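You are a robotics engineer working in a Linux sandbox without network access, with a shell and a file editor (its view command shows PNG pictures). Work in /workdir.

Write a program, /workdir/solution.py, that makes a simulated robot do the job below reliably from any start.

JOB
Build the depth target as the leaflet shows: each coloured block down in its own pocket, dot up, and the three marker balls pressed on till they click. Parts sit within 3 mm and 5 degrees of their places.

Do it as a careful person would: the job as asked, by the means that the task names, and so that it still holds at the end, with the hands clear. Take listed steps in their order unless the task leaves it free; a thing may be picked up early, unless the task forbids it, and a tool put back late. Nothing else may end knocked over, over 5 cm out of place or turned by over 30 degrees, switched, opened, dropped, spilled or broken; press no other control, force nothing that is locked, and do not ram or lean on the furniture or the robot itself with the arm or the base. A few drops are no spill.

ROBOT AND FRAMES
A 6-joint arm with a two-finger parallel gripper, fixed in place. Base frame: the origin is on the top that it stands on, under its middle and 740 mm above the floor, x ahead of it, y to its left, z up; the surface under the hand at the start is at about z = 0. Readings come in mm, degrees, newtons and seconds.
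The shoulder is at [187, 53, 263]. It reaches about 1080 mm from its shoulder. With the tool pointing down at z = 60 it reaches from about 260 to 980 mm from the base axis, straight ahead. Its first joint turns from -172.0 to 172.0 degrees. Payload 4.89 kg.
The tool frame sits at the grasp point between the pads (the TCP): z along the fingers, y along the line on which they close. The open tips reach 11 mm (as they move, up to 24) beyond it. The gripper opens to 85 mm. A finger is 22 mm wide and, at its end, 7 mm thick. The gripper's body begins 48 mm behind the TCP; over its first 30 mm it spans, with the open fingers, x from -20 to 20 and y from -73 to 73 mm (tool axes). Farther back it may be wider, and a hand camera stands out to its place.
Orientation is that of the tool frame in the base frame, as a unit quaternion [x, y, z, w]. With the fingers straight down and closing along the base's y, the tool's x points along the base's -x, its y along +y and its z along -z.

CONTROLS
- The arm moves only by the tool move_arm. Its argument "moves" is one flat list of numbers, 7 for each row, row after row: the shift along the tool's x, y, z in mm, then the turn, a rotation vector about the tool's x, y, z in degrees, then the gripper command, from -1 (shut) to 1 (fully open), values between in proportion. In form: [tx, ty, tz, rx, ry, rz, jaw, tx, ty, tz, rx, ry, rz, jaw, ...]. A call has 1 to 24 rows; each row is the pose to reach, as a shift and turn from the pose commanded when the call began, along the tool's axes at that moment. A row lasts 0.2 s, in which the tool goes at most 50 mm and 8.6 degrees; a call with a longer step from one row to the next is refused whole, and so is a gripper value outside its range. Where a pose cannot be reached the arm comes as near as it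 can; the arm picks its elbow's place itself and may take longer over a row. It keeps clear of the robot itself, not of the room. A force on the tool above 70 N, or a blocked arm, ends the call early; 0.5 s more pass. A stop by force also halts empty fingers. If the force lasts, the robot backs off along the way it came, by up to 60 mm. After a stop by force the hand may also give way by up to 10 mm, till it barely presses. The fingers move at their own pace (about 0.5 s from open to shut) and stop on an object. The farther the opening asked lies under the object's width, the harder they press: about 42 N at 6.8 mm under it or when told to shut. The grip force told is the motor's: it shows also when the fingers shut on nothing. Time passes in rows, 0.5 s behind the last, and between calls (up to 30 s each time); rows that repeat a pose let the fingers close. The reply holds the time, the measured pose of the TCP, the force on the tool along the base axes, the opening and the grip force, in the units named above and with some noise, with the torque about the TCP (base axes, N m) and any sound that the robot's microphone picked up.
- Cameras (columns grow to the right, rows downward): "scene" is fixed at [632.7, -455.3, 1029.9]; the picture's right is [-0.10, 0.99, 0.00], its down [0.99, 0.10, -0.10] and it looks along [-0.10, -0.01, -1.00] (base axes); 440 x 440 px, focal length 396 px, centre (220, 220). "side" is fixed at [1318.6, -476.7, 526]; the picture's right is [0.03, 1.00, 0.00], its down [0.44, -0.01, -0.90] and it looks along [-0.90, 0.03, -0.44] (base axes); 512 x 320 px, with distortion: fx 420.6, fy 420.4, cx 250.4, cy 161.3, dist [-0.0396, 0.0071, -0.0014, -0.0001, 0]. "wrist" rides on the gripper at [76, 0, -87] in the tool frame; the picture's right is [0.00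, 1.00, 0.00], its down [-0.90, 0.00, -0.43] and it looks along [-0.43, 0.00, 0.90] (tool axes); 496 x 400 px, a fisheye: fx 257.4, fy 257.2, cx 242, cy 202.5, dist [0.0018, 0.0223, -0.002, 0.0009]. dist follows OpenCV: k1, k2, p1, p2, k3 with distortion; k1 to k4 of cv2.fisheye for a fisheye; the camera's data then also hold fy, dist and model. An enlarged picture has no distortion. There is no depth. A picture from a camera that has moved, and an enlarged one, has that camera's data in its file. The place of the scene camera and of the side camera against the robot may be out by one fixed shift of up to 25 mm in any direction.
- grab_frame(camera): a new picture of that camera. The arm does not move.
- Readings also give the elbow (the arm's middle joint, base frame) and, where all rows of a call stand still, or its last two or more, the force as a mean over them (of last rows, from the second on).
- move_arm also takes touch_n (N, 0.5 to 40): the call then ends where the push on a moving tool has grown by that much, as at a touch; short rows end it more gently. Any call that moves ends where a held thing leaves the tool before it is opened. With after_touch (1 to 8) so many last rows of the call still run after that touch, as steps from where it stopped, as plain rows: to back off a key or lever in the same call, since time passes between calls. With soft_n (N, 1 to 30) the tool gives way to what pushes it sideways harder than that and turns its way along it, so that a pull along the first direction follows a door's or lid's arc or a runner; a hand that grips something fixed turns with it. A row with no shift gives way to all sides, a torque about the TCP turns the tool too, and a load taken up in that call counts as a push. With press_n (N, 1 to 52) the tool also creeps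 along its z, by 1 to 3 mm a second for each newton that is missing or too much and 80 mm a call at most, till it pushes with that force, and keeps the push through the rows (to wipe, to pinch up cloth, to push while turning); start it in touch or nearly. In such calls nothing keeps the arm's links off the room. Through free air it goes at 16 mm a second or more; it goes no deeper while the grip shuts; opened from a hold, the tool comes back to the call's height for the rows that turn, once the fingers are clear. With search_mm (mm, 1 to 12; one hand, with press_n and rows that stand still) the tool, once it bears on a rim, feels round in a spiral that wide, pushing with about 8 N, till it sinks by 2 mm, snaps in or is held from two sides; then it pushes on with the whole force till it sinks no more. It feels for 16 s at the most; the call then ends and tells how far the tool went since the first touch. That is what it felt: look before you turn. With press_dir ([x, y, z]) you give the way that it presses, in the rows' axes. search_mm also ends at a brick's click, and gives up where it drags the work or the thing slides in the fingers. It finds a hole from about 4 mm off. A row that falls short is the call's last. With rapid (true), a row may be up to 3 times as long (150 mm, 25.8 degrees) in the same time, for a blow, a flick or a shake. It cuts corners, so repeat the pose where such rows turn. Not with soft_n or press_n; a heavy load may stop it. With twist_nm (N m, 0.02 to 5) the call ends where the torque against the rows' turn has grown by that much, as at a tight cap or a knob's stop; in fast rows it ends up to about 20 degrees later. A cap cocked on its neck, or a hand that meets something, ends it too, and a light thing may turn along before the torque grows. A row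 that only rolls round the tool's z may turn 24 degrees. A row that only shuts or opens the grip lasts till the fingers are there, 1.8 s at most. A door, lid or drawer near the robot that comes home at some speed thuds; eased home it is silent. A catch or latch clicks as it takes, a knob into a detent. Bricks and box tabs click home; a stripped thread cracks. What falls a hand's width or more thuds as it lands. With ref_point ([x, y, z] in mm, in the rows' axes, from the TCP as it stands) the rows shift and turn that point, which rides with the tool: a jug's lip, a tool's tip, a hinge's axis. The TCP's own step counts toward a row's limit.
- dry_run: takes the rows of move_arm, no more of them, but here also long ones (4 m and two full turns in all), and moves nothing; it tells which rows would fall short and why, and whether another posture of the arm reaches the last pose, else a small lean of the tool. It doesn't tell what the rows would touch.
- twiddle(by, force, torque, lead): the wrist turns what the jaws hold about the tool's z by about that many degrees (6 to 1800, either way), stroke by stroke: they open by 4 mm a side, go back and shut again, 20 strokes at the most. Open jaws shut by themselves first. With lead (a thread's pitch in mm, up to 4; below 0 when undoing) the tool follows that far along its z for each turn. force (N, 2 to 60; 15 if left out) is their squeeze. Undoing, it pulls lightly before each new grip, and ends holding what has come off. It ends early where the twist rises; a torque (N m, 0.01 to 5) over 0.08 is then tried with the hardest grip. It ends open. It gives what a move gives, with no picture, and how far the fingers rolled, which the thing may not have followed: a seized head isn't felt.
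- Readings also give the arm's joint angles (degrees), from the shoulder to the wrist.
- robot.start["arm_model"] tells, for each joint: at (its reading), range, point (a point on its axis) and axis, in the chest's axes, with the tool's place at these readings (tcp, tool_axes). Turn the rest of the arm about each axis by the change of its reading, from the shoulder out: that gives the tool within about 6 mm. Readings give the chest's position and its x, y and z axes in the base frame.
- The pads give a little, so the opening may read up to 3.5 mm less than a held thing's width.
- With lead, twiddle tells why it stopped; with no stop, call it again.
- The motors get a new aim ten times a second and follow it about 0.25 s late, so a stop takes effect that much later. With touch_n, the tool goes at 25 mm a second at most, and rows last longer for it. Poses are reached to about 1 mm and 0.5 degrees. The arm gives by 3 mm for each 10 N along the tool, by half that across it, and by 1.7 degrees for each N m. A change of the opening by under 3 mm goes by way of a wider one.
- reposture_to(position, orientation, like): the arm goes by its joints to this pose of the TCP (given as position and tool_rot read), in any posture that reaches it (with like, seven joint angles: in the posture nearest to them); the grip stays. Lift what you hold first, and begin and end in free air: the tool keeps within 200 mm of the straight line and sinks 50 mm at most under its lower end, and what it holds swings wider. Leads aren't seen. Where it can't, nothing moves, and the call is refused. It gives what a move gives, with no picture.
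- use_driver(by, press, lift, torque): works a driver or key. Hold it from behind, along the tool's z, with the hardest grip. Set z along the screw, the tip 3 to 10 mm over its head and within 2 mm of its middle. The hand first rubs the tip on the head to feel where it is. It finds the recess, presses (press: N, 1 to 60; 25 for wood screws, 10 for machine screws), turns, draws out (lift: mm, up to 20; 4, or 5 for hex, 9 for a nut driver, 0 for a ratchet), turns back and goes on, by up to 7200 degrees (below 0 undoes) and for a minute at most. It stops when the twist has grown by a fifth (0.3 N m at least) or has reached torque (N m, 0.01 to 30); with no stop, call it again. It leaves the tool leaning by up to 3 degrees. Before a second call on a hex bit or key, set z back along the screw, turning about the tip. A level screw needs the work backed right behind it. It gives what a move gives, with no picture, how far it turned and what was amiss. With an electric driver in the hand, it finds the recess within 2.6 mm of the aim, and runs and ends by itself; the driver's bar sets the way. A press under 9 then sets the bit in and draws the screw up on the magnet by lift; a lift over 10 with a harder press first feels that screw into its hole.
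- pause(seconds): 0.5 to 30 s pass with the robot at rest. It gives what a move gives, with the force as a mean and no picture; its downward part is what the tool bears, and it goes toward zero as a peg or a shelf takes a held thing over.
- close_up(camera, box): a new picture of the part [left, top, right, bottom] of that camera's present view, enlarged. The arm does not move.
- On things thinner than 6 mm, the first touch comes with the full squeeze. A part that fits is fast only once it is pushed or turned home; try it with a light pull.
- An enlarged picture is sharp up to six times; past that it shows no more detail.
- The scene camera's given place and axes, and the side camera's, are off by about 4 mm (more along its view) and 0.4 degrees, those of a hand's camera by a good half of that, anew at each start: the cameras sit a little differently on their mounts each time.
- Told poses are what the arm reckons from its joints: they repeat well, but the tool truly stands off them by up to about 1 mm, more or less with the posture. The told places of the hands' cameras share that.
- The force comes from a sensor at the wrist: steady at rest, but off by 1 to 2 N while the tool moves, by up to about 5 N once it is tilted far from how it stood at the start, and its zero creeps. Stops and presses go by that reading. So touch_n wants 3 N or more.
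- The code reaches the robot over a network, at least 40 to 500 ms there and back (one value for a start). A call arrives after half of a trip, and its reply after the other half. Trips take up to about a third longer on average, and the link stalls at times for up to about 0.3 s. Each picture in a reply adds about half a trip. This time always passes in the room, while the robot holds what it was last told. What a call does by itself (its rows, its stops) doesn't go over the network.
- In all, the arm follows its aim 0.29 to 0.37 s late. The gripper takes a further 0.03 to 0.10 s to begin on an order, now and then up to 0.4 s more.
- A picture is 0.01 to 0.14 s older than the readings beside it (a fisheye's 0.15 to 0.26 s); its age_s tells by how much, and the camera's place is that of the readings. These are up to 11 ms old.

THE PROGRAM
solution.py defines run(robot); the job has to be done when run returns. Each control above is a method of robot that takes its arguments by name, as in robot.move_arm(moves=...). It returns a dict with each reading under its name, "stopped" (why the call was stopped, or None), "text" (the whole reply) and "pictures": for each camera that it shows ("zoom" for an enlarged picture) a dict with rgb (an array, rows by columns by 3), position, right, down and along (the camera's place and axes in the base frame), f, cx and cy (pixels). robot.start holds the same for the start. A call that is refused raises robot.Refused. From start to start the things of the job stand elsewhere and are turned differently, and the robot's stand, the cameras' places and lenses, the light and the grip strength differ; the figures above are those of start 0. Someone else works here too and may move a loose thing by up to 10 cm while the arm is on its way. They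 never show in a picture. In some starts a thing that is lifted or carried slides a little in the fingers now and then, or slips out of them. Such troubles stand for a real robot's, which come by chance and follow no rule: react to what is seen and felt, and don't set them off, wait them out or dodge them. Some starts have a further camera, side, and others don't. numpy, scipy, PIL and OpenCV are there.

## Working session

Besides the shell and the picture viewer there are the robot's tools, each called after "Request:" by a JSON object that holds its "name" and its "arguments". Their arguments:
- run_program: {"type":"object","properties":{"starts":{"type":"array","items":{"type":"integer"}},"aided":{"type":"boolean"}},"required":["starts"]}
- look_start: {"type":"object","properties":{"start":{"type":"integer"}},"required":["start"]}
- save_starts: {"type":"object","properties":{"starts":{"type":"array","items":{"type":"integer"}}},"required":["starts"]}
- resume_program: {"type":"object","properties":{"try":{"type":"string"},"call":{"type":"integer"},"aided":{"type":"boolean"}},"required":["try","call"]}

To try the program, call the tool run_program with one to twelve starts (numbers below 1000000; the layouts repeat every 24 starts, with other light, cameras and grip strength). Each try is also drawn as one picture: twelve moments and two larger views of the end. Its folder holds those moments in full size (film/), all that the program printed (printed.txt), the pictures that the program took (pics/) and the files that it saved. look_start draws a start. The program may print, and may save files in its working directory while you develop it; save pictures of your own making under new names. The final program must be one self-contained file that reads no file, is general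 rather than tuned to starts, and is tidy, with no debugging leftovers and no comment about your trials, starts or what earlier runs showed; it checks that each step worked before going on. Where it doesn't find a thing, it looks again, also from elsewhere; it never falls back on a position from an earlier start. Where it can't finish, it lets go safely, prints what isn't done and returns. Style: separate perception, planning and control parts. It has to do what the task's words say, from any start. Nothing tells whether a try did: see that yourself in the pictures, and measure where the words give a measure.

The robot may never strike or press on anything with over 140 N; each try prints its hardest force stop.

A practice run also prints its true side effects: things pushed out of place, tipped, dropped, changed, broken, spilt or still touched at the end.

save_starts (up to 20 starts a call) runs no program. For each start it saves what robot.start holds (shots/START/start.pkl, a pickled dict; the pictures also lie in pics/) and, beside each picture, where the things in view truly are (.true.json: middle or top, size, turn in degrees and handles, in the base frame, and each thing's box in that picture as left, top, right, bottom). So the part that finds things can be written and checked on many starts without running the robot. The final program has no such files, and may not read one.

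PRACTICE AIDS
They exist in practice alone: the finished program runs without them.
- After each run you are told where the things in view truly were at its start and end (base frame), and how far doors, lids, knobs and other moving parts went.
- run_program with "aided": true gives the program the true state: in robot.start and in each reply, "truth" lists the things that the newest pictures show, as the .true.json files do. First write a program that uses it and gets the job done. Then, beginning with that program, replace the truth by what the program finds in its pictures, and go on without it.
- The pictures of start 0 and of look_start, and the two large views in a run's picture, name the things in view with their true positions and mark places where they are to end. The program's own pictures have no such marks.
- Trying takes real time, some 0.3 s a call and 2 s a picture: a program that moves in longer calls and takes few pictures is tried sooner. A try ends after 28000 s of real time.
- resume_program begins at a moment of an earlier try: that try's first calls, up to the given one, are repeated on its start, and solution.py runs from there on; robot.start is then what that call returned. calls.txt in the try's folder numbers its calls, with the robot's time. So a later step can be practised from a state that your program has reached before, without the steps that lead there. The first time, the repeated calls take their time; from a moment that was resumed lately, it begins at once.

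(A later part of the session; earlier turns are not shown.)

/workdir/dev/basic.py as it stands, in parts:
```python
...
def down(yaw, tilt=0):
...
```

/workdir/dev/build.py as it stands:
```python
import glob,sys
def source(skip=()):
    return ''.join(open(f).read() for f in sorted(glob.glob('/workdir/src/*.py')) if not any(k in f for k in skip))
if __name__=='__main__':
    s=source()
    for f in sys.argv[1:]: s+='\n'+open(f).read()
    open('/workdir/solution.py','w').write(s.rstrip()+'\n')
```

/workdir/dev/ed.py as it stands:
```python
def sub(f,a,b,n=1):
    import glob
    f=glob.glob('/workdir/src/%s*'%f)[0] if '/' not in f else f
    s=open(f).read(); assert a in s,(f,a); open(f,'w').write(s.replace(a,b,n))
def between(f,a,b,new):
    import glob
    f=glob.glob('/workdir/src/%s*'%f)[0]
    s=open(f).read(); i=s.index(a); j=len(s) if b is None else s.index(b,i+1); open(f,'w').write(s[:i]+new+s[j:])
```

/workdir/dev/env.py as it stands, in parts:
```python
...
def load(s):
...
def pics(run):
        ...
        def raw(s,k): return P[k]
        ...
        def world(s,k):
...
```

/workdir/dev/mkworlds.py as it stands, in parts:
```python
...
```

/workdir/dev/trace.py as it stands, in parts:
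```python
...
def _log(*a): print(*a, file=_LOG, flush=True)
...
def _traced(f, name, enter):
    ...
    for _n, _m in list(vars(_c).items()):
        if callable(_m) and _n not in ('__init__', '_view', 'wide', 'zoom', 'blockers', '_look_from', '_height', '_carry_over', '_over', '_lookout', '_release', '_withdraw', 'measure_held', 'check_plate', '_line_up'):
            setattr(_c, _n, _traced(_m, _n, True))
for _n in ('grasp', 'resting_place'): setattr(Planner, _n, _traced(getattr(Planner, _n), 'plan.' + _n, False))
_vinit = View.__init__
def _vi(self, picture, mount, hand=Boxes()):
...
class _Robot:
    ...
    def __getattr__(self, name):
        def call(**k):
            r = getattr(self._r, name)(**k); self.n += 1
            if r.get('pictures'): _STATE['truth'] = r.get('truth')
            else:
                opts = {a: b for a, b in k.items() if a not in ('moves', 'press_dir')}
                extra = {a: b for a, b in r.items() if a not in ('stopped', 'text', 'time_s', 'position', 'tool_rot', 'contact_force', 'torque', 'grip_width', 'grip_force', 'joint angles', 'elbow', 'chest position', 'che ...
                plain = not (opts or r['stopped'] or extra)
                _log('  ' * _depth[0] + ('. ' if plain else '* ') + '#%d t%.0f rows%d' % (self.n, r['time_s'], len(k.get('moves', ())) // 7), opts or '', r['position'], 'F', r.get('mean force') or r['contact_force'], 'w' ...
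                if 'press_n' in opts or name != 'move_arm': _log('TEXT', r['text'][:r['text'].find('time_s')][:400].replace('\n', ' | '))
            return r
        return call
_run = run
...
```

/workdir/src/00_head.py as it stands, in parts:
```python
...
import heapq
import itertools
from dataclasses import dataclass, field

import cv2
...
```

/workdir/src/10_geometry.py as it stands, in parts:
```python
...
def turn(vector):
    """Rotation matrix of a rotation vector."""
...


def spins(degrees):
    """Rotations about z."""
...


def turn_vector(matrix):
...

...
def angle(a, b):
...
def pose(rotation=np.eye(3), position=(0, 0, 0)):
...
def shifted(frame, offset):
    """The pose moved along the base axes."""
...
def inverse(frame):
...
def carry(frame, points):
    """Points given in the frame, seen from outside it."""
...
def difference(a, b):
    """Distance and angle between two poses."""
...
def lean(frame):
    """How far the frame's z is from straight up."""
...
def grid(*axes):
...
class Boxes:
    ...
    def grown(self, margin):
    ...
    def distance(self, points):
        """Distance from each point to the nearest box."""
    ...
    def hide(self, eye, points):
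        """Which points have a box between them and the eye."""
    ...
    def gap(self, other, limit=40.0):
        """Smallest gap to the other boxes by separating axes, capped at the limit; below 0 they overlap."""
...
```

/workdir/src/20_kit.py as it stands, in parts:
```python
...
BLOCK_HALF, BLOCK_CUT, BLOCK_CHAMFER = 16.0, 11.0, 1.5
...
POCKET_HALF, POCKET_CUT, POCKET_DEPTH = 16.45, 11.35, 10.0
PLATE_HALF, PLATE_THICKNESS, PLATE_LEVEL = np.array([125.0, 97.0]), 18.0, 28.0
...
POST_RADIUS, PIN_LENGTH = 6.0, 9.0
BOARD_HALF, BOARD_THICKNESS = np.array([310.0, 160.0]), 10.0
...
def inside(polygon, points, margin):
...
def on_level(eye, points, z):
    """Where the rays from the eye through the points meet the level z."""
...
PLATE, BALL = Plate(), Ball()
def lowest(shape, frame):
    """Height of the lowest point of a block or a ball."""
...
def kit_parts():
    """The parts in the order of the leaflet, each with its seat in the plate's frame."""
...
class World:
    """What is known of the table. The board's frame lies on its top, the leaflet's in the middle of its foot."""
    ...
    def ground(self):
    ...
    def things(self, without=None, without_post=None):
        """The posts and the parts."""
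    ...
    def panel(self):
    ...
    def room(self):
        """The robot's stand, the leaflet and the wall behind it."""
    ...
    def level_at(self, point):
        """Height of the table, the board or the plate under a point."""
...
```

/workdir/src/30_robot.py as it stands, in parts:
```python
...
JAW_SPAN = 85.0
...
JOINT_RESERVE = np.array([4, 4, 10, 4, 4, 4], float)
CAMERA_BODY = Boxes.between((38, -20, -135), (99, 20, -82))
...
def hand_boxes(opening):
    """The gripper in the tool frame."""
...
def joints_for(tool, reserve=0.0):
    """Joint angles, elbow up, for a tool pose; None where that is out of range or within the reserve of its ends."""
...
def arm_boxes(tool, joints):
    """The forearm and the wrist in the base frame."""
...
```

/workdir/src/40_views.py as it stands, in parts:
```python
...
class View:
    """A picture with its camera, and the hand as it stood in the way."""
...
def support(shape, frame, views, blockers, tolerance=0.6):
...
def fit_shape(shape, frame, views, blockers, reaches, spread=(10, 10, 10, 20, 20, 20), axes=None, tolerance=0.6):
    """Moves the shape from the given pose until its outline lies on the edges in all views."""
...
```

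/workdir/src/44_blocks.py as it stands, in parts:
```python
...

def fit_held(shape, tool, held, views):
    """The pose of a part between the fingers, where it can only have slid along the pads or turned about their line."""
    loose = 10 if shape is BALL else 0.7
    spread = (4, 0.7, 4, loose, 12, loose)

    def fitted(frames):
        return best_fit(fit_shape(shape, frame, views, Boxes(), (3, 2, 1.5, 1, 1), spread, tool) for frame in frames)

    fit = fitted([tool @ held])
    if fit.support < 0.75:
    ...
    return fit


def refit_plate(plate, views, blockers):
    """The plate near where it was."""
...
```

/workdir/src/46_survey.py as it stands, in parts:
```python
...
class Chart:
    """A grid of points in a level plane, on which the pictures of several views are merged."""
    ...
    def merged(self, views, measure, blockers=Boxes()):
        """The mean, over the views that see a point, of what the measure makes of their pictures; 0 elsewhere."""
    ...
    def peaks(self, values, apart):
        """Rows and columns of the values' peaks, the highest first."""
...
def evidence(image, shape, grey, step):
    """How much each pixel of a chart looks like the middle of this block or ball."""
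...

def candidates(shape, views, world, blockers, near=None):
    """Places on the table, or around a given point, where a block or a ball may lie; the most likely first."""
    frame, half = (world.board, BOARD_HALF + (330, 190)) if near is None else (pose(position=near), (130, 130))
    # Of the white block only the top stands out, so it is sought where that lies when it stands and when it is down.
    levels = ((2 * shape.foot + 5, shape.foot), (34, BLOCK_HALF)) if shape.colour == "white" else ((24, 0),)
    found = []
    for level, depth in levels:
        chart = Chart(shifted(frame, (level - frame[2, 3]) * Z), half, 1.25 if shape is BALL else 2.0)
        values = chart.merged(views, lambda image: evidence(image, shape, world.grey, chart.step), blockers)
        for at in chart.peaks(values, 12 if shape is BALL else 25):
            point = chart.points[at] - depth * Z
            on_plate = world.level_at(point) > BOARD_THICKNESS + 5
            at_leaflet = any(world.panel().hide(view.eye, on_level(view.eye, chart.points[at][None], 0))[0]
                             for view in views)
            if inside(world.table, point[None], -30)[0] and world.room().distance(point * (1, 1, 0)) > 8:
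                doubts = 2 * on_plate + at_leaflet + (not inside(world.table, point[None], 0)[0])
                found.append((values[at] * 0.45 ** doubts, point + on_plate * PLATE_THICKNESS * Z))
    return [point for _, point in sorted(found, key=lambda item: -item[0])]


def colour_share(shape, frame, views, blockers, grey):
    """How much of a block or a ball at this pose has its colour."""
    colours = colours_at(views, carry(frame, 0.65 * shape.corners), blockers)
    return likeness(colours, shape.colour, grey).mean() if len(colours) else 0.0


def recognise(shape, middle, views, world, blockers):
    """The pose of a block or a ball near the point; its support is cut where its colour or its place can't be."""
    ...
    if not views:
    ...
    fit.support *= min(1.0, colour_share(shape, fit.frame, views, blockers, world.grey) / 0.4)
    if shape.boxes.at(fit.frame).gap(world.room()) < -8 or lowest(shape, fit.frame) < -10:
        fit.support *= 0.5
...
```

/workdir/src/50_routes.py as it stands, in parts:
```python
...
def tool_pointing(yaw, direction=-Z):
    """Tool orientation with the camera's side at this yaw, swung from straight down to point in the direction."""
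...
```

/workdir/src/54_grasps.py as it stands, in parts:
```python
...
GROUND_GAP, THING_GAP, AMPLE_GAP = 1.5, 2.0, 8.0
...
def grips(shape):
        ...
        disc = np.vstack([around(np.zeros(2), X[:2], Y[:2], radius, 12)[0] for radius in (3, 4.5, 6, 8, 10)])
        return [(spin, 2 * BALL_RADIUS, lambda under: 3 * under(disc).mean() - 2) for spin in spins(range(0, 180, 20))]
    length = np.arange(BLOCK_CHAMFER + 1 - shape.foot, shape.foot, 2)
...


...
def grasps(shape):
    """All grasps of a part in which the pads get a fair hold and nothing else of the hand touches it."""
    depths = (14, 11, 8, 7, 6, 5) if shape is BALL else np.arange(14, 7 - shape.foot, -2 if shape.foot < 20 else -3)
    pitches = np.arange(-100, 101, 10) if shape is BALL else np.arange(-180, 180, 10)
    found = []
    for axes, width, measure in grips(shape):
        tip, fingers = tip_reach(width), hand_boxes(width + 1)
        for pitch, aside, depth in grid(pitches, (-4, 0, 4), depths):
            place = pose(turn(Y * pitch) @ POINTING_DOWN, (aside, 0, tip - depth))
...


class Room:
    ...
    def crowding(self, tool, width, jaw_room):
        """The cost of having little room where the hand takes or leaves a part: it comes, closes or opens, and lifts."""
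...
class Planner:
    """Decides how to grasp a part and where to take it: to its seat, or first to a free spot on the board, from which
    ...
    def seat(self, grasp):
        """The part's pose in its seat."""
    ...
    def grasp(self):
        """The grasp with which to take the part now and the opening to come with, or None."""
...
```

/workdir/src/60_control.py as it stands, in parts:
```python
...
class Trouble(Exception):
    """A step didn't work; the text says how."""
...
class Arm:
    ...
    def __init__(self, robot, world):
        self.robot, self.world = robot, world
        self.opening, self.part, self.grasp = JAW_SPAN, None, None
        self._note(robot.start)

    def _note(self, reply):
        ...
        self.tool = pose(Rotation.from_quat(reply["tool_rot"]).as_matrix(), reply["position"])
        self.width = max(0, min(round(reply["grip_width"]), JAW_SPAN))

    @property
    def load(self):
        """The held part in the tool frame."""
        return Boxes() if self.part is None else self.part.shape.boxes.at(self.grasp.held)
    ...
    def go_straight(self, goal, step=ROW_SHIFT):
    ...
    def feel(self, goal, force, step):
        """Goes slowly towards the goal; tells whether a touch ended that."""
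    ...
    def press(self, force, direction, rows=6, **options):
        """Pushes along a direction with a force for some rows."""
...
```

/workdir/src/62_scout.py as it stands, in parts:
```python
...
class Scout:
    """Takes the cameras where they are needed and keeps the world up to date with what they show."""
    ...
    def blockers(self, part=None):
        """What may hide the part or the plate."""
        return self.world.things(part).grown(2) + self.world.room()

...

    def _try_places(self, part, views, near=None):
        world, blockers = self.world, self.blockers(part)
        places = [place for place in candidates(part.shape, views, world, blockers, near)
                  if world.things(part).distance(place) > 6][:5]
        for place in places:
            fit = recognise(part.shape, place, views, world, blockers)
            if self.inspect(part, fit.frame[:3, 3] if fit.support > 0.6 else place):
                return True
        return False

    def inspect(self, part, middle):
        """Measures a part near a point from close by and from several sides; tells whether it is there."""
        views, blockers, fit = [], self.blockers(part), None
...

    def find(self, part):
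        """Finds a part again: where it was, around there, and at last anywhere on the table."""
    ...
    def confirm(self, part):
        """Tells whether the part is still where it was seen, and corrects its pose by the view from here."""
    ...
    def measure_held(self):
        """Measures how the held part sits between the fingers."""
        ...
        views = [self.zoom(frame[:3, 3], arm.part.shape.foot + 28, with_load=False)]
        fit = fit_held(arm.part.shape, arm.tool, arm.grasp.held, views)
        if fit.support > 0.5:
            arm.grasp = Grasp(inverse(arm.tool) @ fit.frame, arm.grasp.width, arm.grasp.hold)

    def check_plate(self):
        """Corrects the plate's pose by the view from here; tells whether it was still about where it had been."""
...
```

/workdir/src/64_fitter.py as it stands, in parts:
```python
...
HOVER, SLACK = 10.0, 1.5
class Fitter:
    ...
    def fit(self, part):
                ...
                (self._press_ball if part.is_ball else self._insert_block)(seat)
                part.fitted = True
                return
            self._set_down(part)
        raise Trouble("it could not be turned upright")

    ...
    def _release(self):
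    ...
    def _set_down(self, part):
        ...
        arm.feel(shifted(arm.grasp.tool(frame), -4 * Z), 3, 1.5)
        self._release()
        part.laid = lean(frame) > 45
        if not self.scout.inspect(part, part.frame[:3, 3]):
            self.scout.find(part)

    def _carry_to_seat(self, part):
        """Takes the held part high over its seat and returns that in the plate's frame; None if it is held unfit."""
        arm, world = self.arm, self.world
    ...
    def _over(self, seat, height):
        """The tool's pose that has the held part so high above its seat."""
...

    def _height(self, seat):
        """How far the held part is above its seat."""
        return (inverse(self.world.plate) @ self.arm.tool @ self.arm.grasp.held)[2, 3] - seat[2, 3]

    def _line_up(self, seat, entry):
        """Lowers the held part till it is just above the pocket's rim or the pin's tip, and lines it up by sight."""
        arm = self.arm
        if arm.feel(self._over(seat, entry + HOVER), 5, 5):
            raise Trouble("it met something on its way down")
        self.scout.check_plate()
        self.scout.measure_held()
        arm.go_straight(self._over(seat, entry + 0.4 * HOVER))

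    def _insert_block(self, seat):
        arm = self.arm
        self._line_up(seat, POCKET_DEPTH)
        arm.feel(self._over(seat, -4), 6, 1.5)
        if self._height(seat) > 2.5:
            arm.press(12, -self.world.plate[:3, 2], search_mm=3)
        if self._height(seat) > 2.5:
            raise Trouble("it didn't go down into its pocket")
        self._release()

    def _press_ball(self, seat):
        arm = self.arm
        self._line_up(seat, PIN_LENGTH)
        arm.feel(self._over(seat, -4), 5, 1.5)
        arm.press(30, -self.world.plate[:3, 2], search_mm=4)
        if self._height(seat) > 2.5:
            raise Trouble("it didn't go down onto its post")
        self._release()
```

View /workdir/m.png

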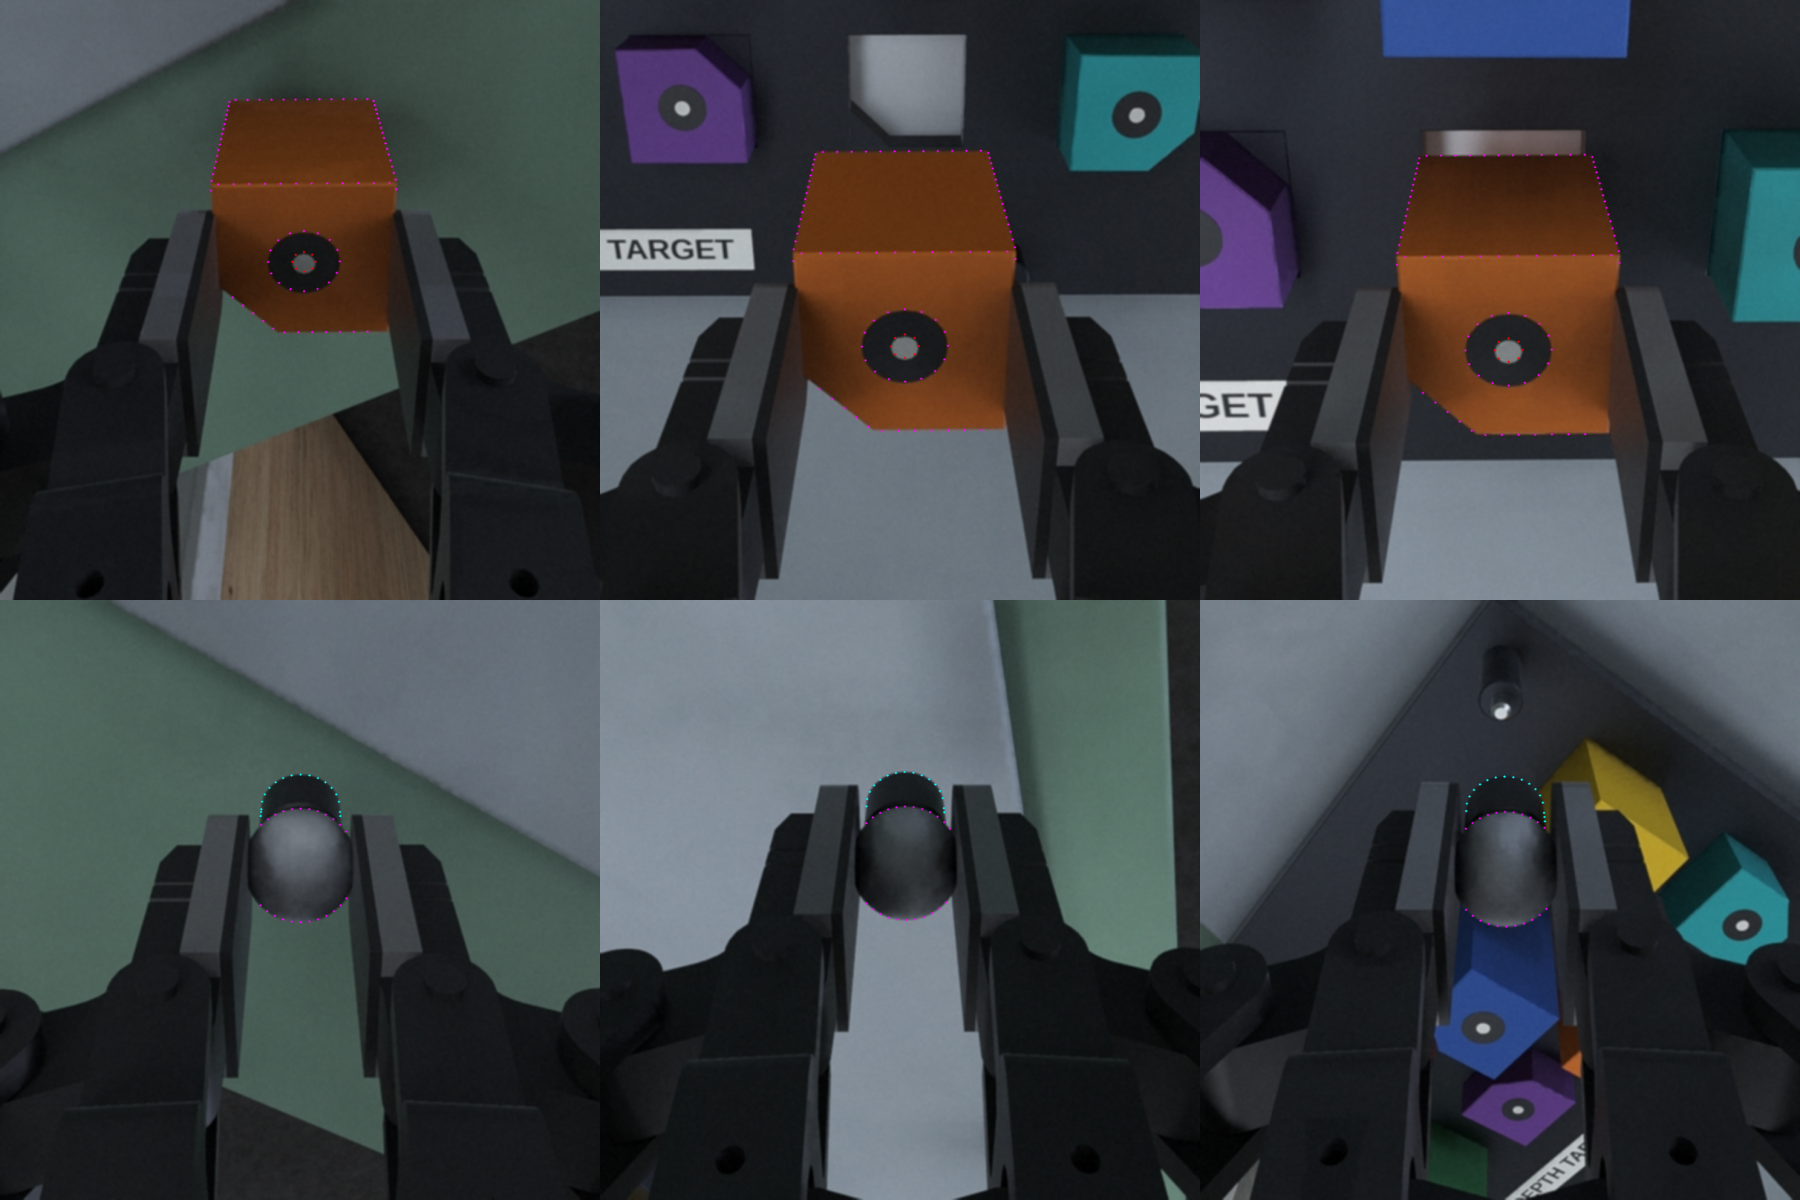

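```bash
cd /workdir && python - <<'E'
exec(open('/workdir/dev/ed.py').read())
between('44','def fit_held','def refit_plate','''def fit_held(shape, tool, held, views, blockers):
    """The pose of a part between the fingers, where it may have slid along them and turned about their closing line."""
    spread = (0.1, 1, 3, 3, 6, 3) if shape is BALL else (1, 1, 3, 0.7, 6, 0.7)
    changes = grid(np.arange(-6, 13 if shape is BALL else 35, 2), np.arange(-24, 25, 4))
    frames = tool @ pose(turn(np.outer(changes[:, 1], Y)) @ held[:3, :3], held[:3, 3] + np.outer(changes[:, 0], Z))
    doubts = 0.004 * abs(changes).sum(axis=1) ** 0.75
    scores = np.array([support(shape, frame, views, blockers) for frame in frames]) - doubts
    fits = {k: fit_shape(shape, frames[k], views, blockers, (1.5, 1, 0.7, 0.5), spread, tool, 0.25)
            for k in np.argsort(-scores)[:5]}
    return fits[max(fits, key=lambda k: fits[k].support - doubts[k])]


''')
sub('62','''        fit = fit_held(arm.part.shape, arm.tool, arm.grasp.held, views)
        if fit.support > 0.5:''','''        fit = fit_held(arm.part.shape, arm.tool, arm.grasp.held, views, self.blockers(arm.part))
        if fit.support > 0.45:''')
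sub('62','''        return self.world.things(part).grown(2) + self.world.room()''','''        return self.world.things(part).grown(2) + self.world.room() + PLATE.slab.grown(-1).at(self.world.plate)''')
between('46','def candidates','def colour_share','''def candidates(shape, views, world, blockers, near=None):
    """Places on the table, or around a given point, where a block or a ball may lie; the most likely first."""
    frame, half = (world.board, BOARD_HALF + (330, 190)) if near is None else (pose(position=near), (150, 150))
    areas = ((shifted(frame, (BOARD_THICKNESS - frame[2, 3]) * Z), half), (world.plate, PLATE_HALF + 10))
    # Of the white block only the top stands out, so it is sought where that lies when it stands and when it is down.
    heights = ((2 * shape.foot - 5, shape.foot), (24, BLOCK_HALF)) if shape.colour == "white" else ((12, 0),)
    found = []
    for (frame, half), (height, depth) in itertools.product(areas, heights):
        chart = Chart(shifted(frame, height * Z), half, 1.25 if shape is BALL else 2.0)
        values = chart.merged(views, lambda image: evidence(image, shape, world.grey, chart.step), blockers)
        for at in chart.peaks(values, 12 if shape is BALL else 25):
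            point = chart.points[at] - depth * Z
            on_plate = np.all(abs(carry(inverse(world.plate), point)[:2]) < PLATE_HALF)
            if on_plate != (frame is world.plate) or not inside(world.table, point[None], -30)[0]:
                continue
            at_leaflet = any(world.panel().hide(view.eye, on_level(view.eye, chart.points[at][None], 0))[0]
                             for view in views)
            if world.room().distance(point * (1, 1, 0)) > 8 and world.things().distance(point) > 6:
                doubts = on_plate * (2 if near is None else 1) + at_leaflet + (not inside(world.table, point[None], 0)[0])
                found.append((values[at] * 0.45 ** doubts, point))
    return [point for _, point in sorted(found, key=lambda item: -item[0])]


''')
sub('46','''    if shape.boxes.at(fit.frame).gap(world.room()) < -8 or lowest(shape, fit.frame) < -10:''','''    floor = max(0, world.level_at(fit.frame[:3, 3]) - POCKET_DEPTH)
    if shape.boxes.at(fit.frame).gap(world.room()) < -8 or lowest(shape, fit.frame) < floor - 10:''')
between('62','    def _try_places','    def inspect','''    def _try_places(self, part, views, near=None):
        """Goes through the places where the part may be, the promising ones first; tells whether it was found."""
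        blockers, doubtful = self.blockers(), []
        for place in candidates(part.shape, views, self.world, blockers, near)[:10]:
            fit = recognise(part.shape, place, views, self.world, blockers)
            if fit.support < 0.62:
                doubtful.append((fit.support - 0.04 * len(doubtful), place))
            elif self.inspect(part, fit.frame[:3, 3]):
                return True
        return any(self.inspect(part, place) for _, place in sorted(doubtful, key=lambda item: -item[0])[:4])

''')
sub('60','''        self.opening, self.part, self.grasp = JAW_SPAN, None, None
''','''        self.opening, self.part, self.grasp, self.clicked = JAW_SPAN, None, None, False
''')
sub('60','''JAW_SPAN))

    @property''','''JAW_SPAN))
        for sound in re.findall("snap|click|pop", str(reply.get("heard"))):
            self.clicked = sound != "pop"

    @property''')
sub('00','import itertools\n','import itertools\nimport re\n')
between('64','    def _height',None,'''    def _height(self, seat):
        """Looks how far the held part is above its seat."""
        self.scout.measure_held()
        return (inverse(self.world.plate) @ self.arm.tool @ self.arm.grasp.held)[2, 3] - seat[2, 3]

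    def _line_up(self, seat, entry):
        """Lowers the held part till it is just above the pocket's rim or the pin's tip, and lines it up by sight."""
        arm = self.arm
        if arm.feel(self._over(seat, entry + HOVER), 5, 5):
            raise Trouble("it met something on its way down")
        self.scout.check_plate()
        self.scout.measure_held()
        if difference(arm.tool, self._over(seat, 0))[1] > 8:
            raise Trouble("it turned between the fingers")
        arm.go_straight(self._over(seat, entry + 0.4 * HOVER))

    def _insert_block(self, seat):
        arm = self.arm
        self._line_up(seat, POCKET_DEPTH)
        arm.feel(self._over(seat, -5), 6, 1.5)
        if self._height(seat) > 2.5:
            arm.press(12, -self.world.plate[:3, 2], search_mm=3)
            if self._height(seat) > 5:
                raise Trouble("it didn't go down into its pocket")

    def _press_ball(self, seat):
        arm = self.arm
        self._line_up(seat, PIN_LENGTH)
        arm.clicked = False
        arm.feel(self._over(seat, -5), 5, 1.5)
        if not arm.clicked and self._height(seat) > 4:
            arm.press(9, -self.world.plate[:3, 2], search_mm=4)
        for force in (8, 14):
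            if not arm.clicked:
                arm.feel(shifted(arm.tool, -5 * self.world.plate[:3, 2]), force, 1)
        if not arm.clicked:
            raise Trouble("it didn't click onto its post")
''')
sub('64','''                part.fitted = True
                return
''','''                self._release()
                part.frame = self.world.plate @ seat
                part.fitted = self.scout.confirm(part)
                if not part.fitted:
                    raise Trouble("it isn't seen in its seat")
                return
''')
sub('/workdir/dev/trace.py',"'_height', ","")
sub('/workdir/dev/trace.py',"and 'joints allow' not in a","and 'joints allow' not in a and 'stopped in' not in a")
sub('/workdir/dev/trace.py',"""                if 'press_n' in opts or name != 'move_arm': _log('TEXT', r['text'][:r['text'].find('time_s')][:400].replace('\\n', ' | '))\n""","")
sub('/workdir/dev/trace.py',"_vinit = View.__init__","""_fs = fit_shape
def _confirm(self, part, _c=Scout.confirm):
    globals()['fit_shape'] = _traced(_fs, 'fit_shape', False)
    try: return _c(self, part)
    finally: globals()['fit_shape'] = _fs
Scout.confirm = _confirm
_vinit = View.__init__""")
E
cat > dev/t_slide.py <<'E'
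exec(open('dev/env.py').read())
parts=kit_parts()
for run in sys.argv[1:]:
    P=pics(run); last=None; print(run,end='')
    for k in range(len(P)):
        e=P.raw(k)
        if e['held'] is None: last=None; continue
        if len(e['hand'][0])>16: continue
        v=P[k]; i,held=e['held']; sh=parts[i].shape; tool=e['tool']; W=P.world(k)
        if last is None: last=held; h0=held; print('\n',parts[i].name[:6],held[:3,3].round(1),end=' ')
        t0=time.time(); f=fit_held(sh,tool,last,[v],W.things(W.parts[i]).grown(2)+PLATE.slab.grown(-1).at(W.plate)); last=inverse(tool)@f.frame
        print('|%d %s %s %.2f'%(k,(last[:3,3]-h0[:3,3]).round(1),turn_vector(last[:3,:3]@h0[:3,:3].T).round(0)[:2],f.support),end=' ')
    print(time.time()-t0)
E
python dev/t_slide.py 010_start10 010_start7 | sed 's/  */ /g;s/\[ /[/g'
```

```text
010_start10
 red bl [-0.3 -0.3 18.6] |33 [0.3 0.4 -0.1] [0. 0.] 0.93 |35 [-0.6 0.3 -0.5] [0. -1.] 0.90 |37 [-0.3 0.2 -0.8] [0. -1.] 0.92 
 white [-0.3 0.5 18.7] |39 [0.1 -1.4 -0. ] [0. 0.] 0.87 |41 [-0.1 -0.6 -0.4] [0. 0.] 0.81 |43 [-0.4 -0.5 -0.3] [0. 0.] 0.88 
 yellow [0.9 0.3 18.6] |45 [0.2 0.1 0.4] [0. 0.] 0.85 |47 [0.7 -0.9 0.1] [0. 0.] 0.91 |49 [0.9 -1. 0.1] [0. 0.] 0.90 
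 blue b [0.4 0. 18.4] |51 [-0.2 -0.2 0.2] [-0. -0.] 0.83 |53 [-0.8 -0.1 3.1] [-0. -2.] 0.89 |55 [-1.1 -0. 3.6] [-0. -2.] 0.81 |56 [-0.8 -0.2 7.4] [-0. -3.] 0.88 |57 [-0.7 -0.1 7.6] [-0. -3.] 0.77 
 blue b [0.1 0.6 19.3] |61 [-0.2 -0.1 -0.4] [-0. 1.] 0.91 |63 [0. -0.3 -0.4] [-0. 1.] 0.91 |65 [0.2 -0. -0.2] [-0. 1.] 0.90 
 purple [-4.5 -0.2 25.1] |67 [-0.3 0.4 0.4] [-0. 1.] 0.93 |69 [1. -0.2 0.2] [-0. 0.] 0.89 |71 [0.8 -0.2 0.5] [-0. 2.] 0.92 
 green [-3.6 -0.6 21.3] |73 [-0.3 0.1 -0.4] [0. 1.] 0.93 |75 [0.1 0.2 -0.5] [0. 1.] 0.82 |77 [-0.6 -0.1 -0.1] [0. 1.] 0.92 
 teal b [-4.4 -0.4 23.9] |79 [0.5 0.4 -0.6] [-0. -0.] 0.86 |81 [0.1 0.3 1.1] [-0. 1.] 0.92 |83 [0.3 0.3 1.3] [-0. 1.] 0.94 
 orange [0. -0.2 18.3] |85 [0.2 0.4 21.6] [0. -1.] 0.92 |87 [0.3 -0.2 21.6] [0. -1.] 0.93 |89 [-0.1 -0.3 21.2] [-0. -1.] 0.93 
 ball f [1.2 0.6 19.8] |91 [0. -1. 0.1] [-0. 0.] 0.89 |93 [0. -0.5 0.1] [-1. 0.] 0.84 |95 [0.1 -0.2 -0.1] [-1. 0.] 0.82 
 ball f [0.2 -0.1 13.2] |97 [0. -0.1 -1. ] [-0. -1.] 0.97 |99 [0.1 0.1 -3.3] [-0. -0.] 0.90 |101 [0.2 0.1 -3.7] [0. -0.] 0.93 
 ball f [0. -0.3 13. ] |103 [0. 0.7 -1.2] [-0. -1.] 0.97 |105 [0. 0.4 -1.3] [-0. -1.] 0.96 |107 [0.1 0.7 -1. ] [-0. -0.] 0.95 0.14182114601135254
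010_start7
 red bl [-0.2 0.2 18.3] |33 [0. -0.3 -0.2] [0. -0.] 0.86 |35 [0.9 -0.6 -0.5] [0. -0.] 0.78 |37 [0.8 -0.4 -0.4] [0. -0.] 0.82 
 white [0.7 -0.6 19.1] |39 [-0.5 0.5 -0.4] [0. 1.] 0.93 |41 [-0.6 0.4 -0.2] [0. 1.] 0.90 |43 [-0.8 0.4 -0. ] [-0. 1.] 0.95 
 yellow [3.7 0.1 18.7] |45 [-0.3 -0.6 0.1] [-0. 1.] 0.81 |47 [-0.4 -0.1 0. ] [-0. 1.] 0.86 |49 [-0.1 0.3 -0.1] [-0. 1.] 0.83 
 blue b [0.3 -0. 18.1] |51 [-0.2 0. 0.1] [0. -0.] 0.90 |53 [-0.3 0.2 -0. ] [-0. -0.] 0.88 |55 [-0.4 -0. -0.1] [-0. -0.] 0.83 
 purple [-4.7 0.5 25.9] |57 [-0.1 -0.5 -0.9] [-0. -0.] 0.92 |59 [-0.7 -0.8 -0.8] [-0. 1.] 0.84 |61 [-0.9 -0.8 -0.9] [-0. 1.] 0.92 
 green [0.8 -0. 19.9] |68 [-0.2 -0.4 -0.1] [0. -0.] 0.81 |70 [0.4 0.1 2.5] [0. -1.] 0.90 |72 [0.4 -0.2 3.3] [0. -1.] 0.84 
 teal b [-3.4 0.4 24. ] |74 [0.1 -0.1 -0.1] [0. 0.] 0.87 |76 [0.9 -0.4 3.1] [0. 4.] 0.89 |78 [1.1 -0.3 3. ] [0. 4.] 0.90 
 orange [-0.2 -0.6 18.9] |80 [0.5 0.2 0. ] [-0. -0.] 0.91 
 orange [4.7 -0.7 21.1] |86 [-0.3 0.3 0.3] [0. -0.] 0.93 |87 [-0.1 0.5 0.1] [-0. 1.] 0.91 
 orange [0.6 -0.4 18.7] |91 [-0.2 0.2 -0.1] [-0. 1.] 0.93 |93 [0.4 0.7 -0.5] [0. 0.] 0.91 |95 [0.9 0.3 -0. ] [0. 0.] 0.91 
 ball f [-0.3 -0.4 12.8] |97 [0. 0.4 -0.6] [-0. -0.] 0.93 |99 [0.1 0.3 -2.2] [-0. -0.] 0.83 |101 [0.2 0.4 -2.1] [-0. -0.] 0.90 
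 ball f [0.3 0.3 13.1] |103 [0. -0.4 -0.5] [0. -0.] 0.95 |105 [0.1 -0.4 -1.2] [0. -24.] 0.90 |107 [0.1 -0.2 -1.2] [0. -24.] 0.94 
 ball f [-0. 0.3 13.6] |109 [-0. -0.6 -1.9] [0. -0.] 0.96 |111 [-0.1 -0.4 -1.8] [0. -0.] 0.96 |113 [-0.1 -0.2 -1.8] [0. -0.] 0.96 0.1445913314819336
```

```bash
cd /workdir && sed -i 's/level_pose(\*t\[.centre.\]\[:2\],27,/level_pose(*t["centre"][:2],28,/' dev/env.py && python dev/mkworlds.py && python - <<'E'
exec(open('dev/env.py').read())
A=pickle.load(open('dev/worlds.pkl','rb'))
for s in (0,17):
    W=World(*A[s][:3])
    for p,f in zip(W.parts,A[s][3]): p.frame=f
    for p in W.parts[:8]: p.frame=W.plate@p.seat
    for p in W.parts[8:]:
        if lean(p.frame)<20: continue
        b=inverse(W.board)@p.frame; print(s,'ball',p.frame[:3,3],'lean',lean(p.frame),'on board',b[:3,3],'axis',b[:3,2],'leaflet',(inverse(W.leaflet)@p.frame)[:3,3],'plate',(inverse(W.plate)@p.frame)[:3,3])
        P=Planner(W,p,pose(tool_pointing(180),(500,-200,300))); why={}
        for g in grasps(BALL):
            tool=g.tool(p.frame)
            if angle(tool[:3,2],-Z)>75: continue
            j=joints_for(tool,JOINT_RESERVE); w='ok'
            if j is None: w='ik'
            elif min(hand_boxes(o).at(tool).gap(W.ground()) for o in (19,26))<GROUND_GAP: w='ground'
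            elif hand_boxes(26).at(tool).gap(P.room.things)<2: w='things'
            elif (CAMERA_BODY.at(tool)+arm_boxes(tool,j)).gap(P.room.things+W.ground())<10: w='bulk'
            why.setdefault(w,[]).append(g)
        print({k:len(v) for k,v in why.items()}); print(P.grasp())
        for g in why.get('ok',[])[:10]: print(g.slant,g.hold,angle(g.tool(p.frame)[:3,2],-Z),P.room.crowding(g.tool(p.frame),19,7))
E
```

```text
0 ball [ 743.92 -714.69    9.45] lean 84.39446984348056 on board [-328.58  -56.61   -0.55] axis [-0.99 -0.07  0.1 ] leaflet [-358.82 -299.1     9.45] plate [313.83 174.12 -18.07]
{'ik': 2112}
None
17 ball [ 904.65 -509.2     9.44] lean 87.19821027522629 on board [-329.4   -74.57   -0.56] axis [-0.99 -0.12  0.05] leaflet [-283.77 -354.64    9.44] plate [ 196.24 -411.1   -20.66]
{'ik': 2016}
None
```

```bash
cd /workdir && python - <<'E'
exec(open('/workdir/dev/ed.py').read())
sub('44','''    doubts = 0.004 * abs(changes).sum(axis=1) ** 0.75
''','''    doubts = abs(changes) @ (0.003, 0.012 if shape is BALL else 0.002)
''')
sub('54','''    pitches = np.arange(-100, 101, 10) if shape is BALL else np.arange(-180, 180, 10)
''','')
sub('54','grid(pitches, ','grid(range(-180, 180, 10), ')
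sub('54','spins(range(0, 180, 20))]','spins(range(0, 180, 15))]')
E
python dev/t_plan.py 0 17 4 | cut -c1-420; python dev/build.py dev/trace.py
```

```text
[6420, 6780, 6204, 6596, 7034, 8286, 7624, 5992, 14256, 14256, 14256] 4.6s
0:
  ball f lean 84: NONE
17:
  purple lean 24: [w32+14 slant 30 toollean 14 hold 0.81 crowd 0.0/0.1 -> lean0 1.5s] [w32+14 slant 0 toollean 0 hold 0.42 crowd 0.0/0.0 -> seat 0.8s]
  ball f lean 0: [w19+14 slant 0 toollean 0 hold 0.70 crowd 0.4/0.0 -> seat 0.3s]
  ball f lean 87: NONE
4:
  ball f lean 84: [w19+14 slant 90 toollean 6 hold 0.50 crowd 0.0/0.0 -> lean84 3.5s] [w19+14 slant 60 toollean 24 hold 0.27 crowd 0.8/0.1 -> lean0 0.7s] [w19+14 slant 0 toollean 0 hold 0.98 crowd 0.0/0.0 -> seat 0.1s]
```

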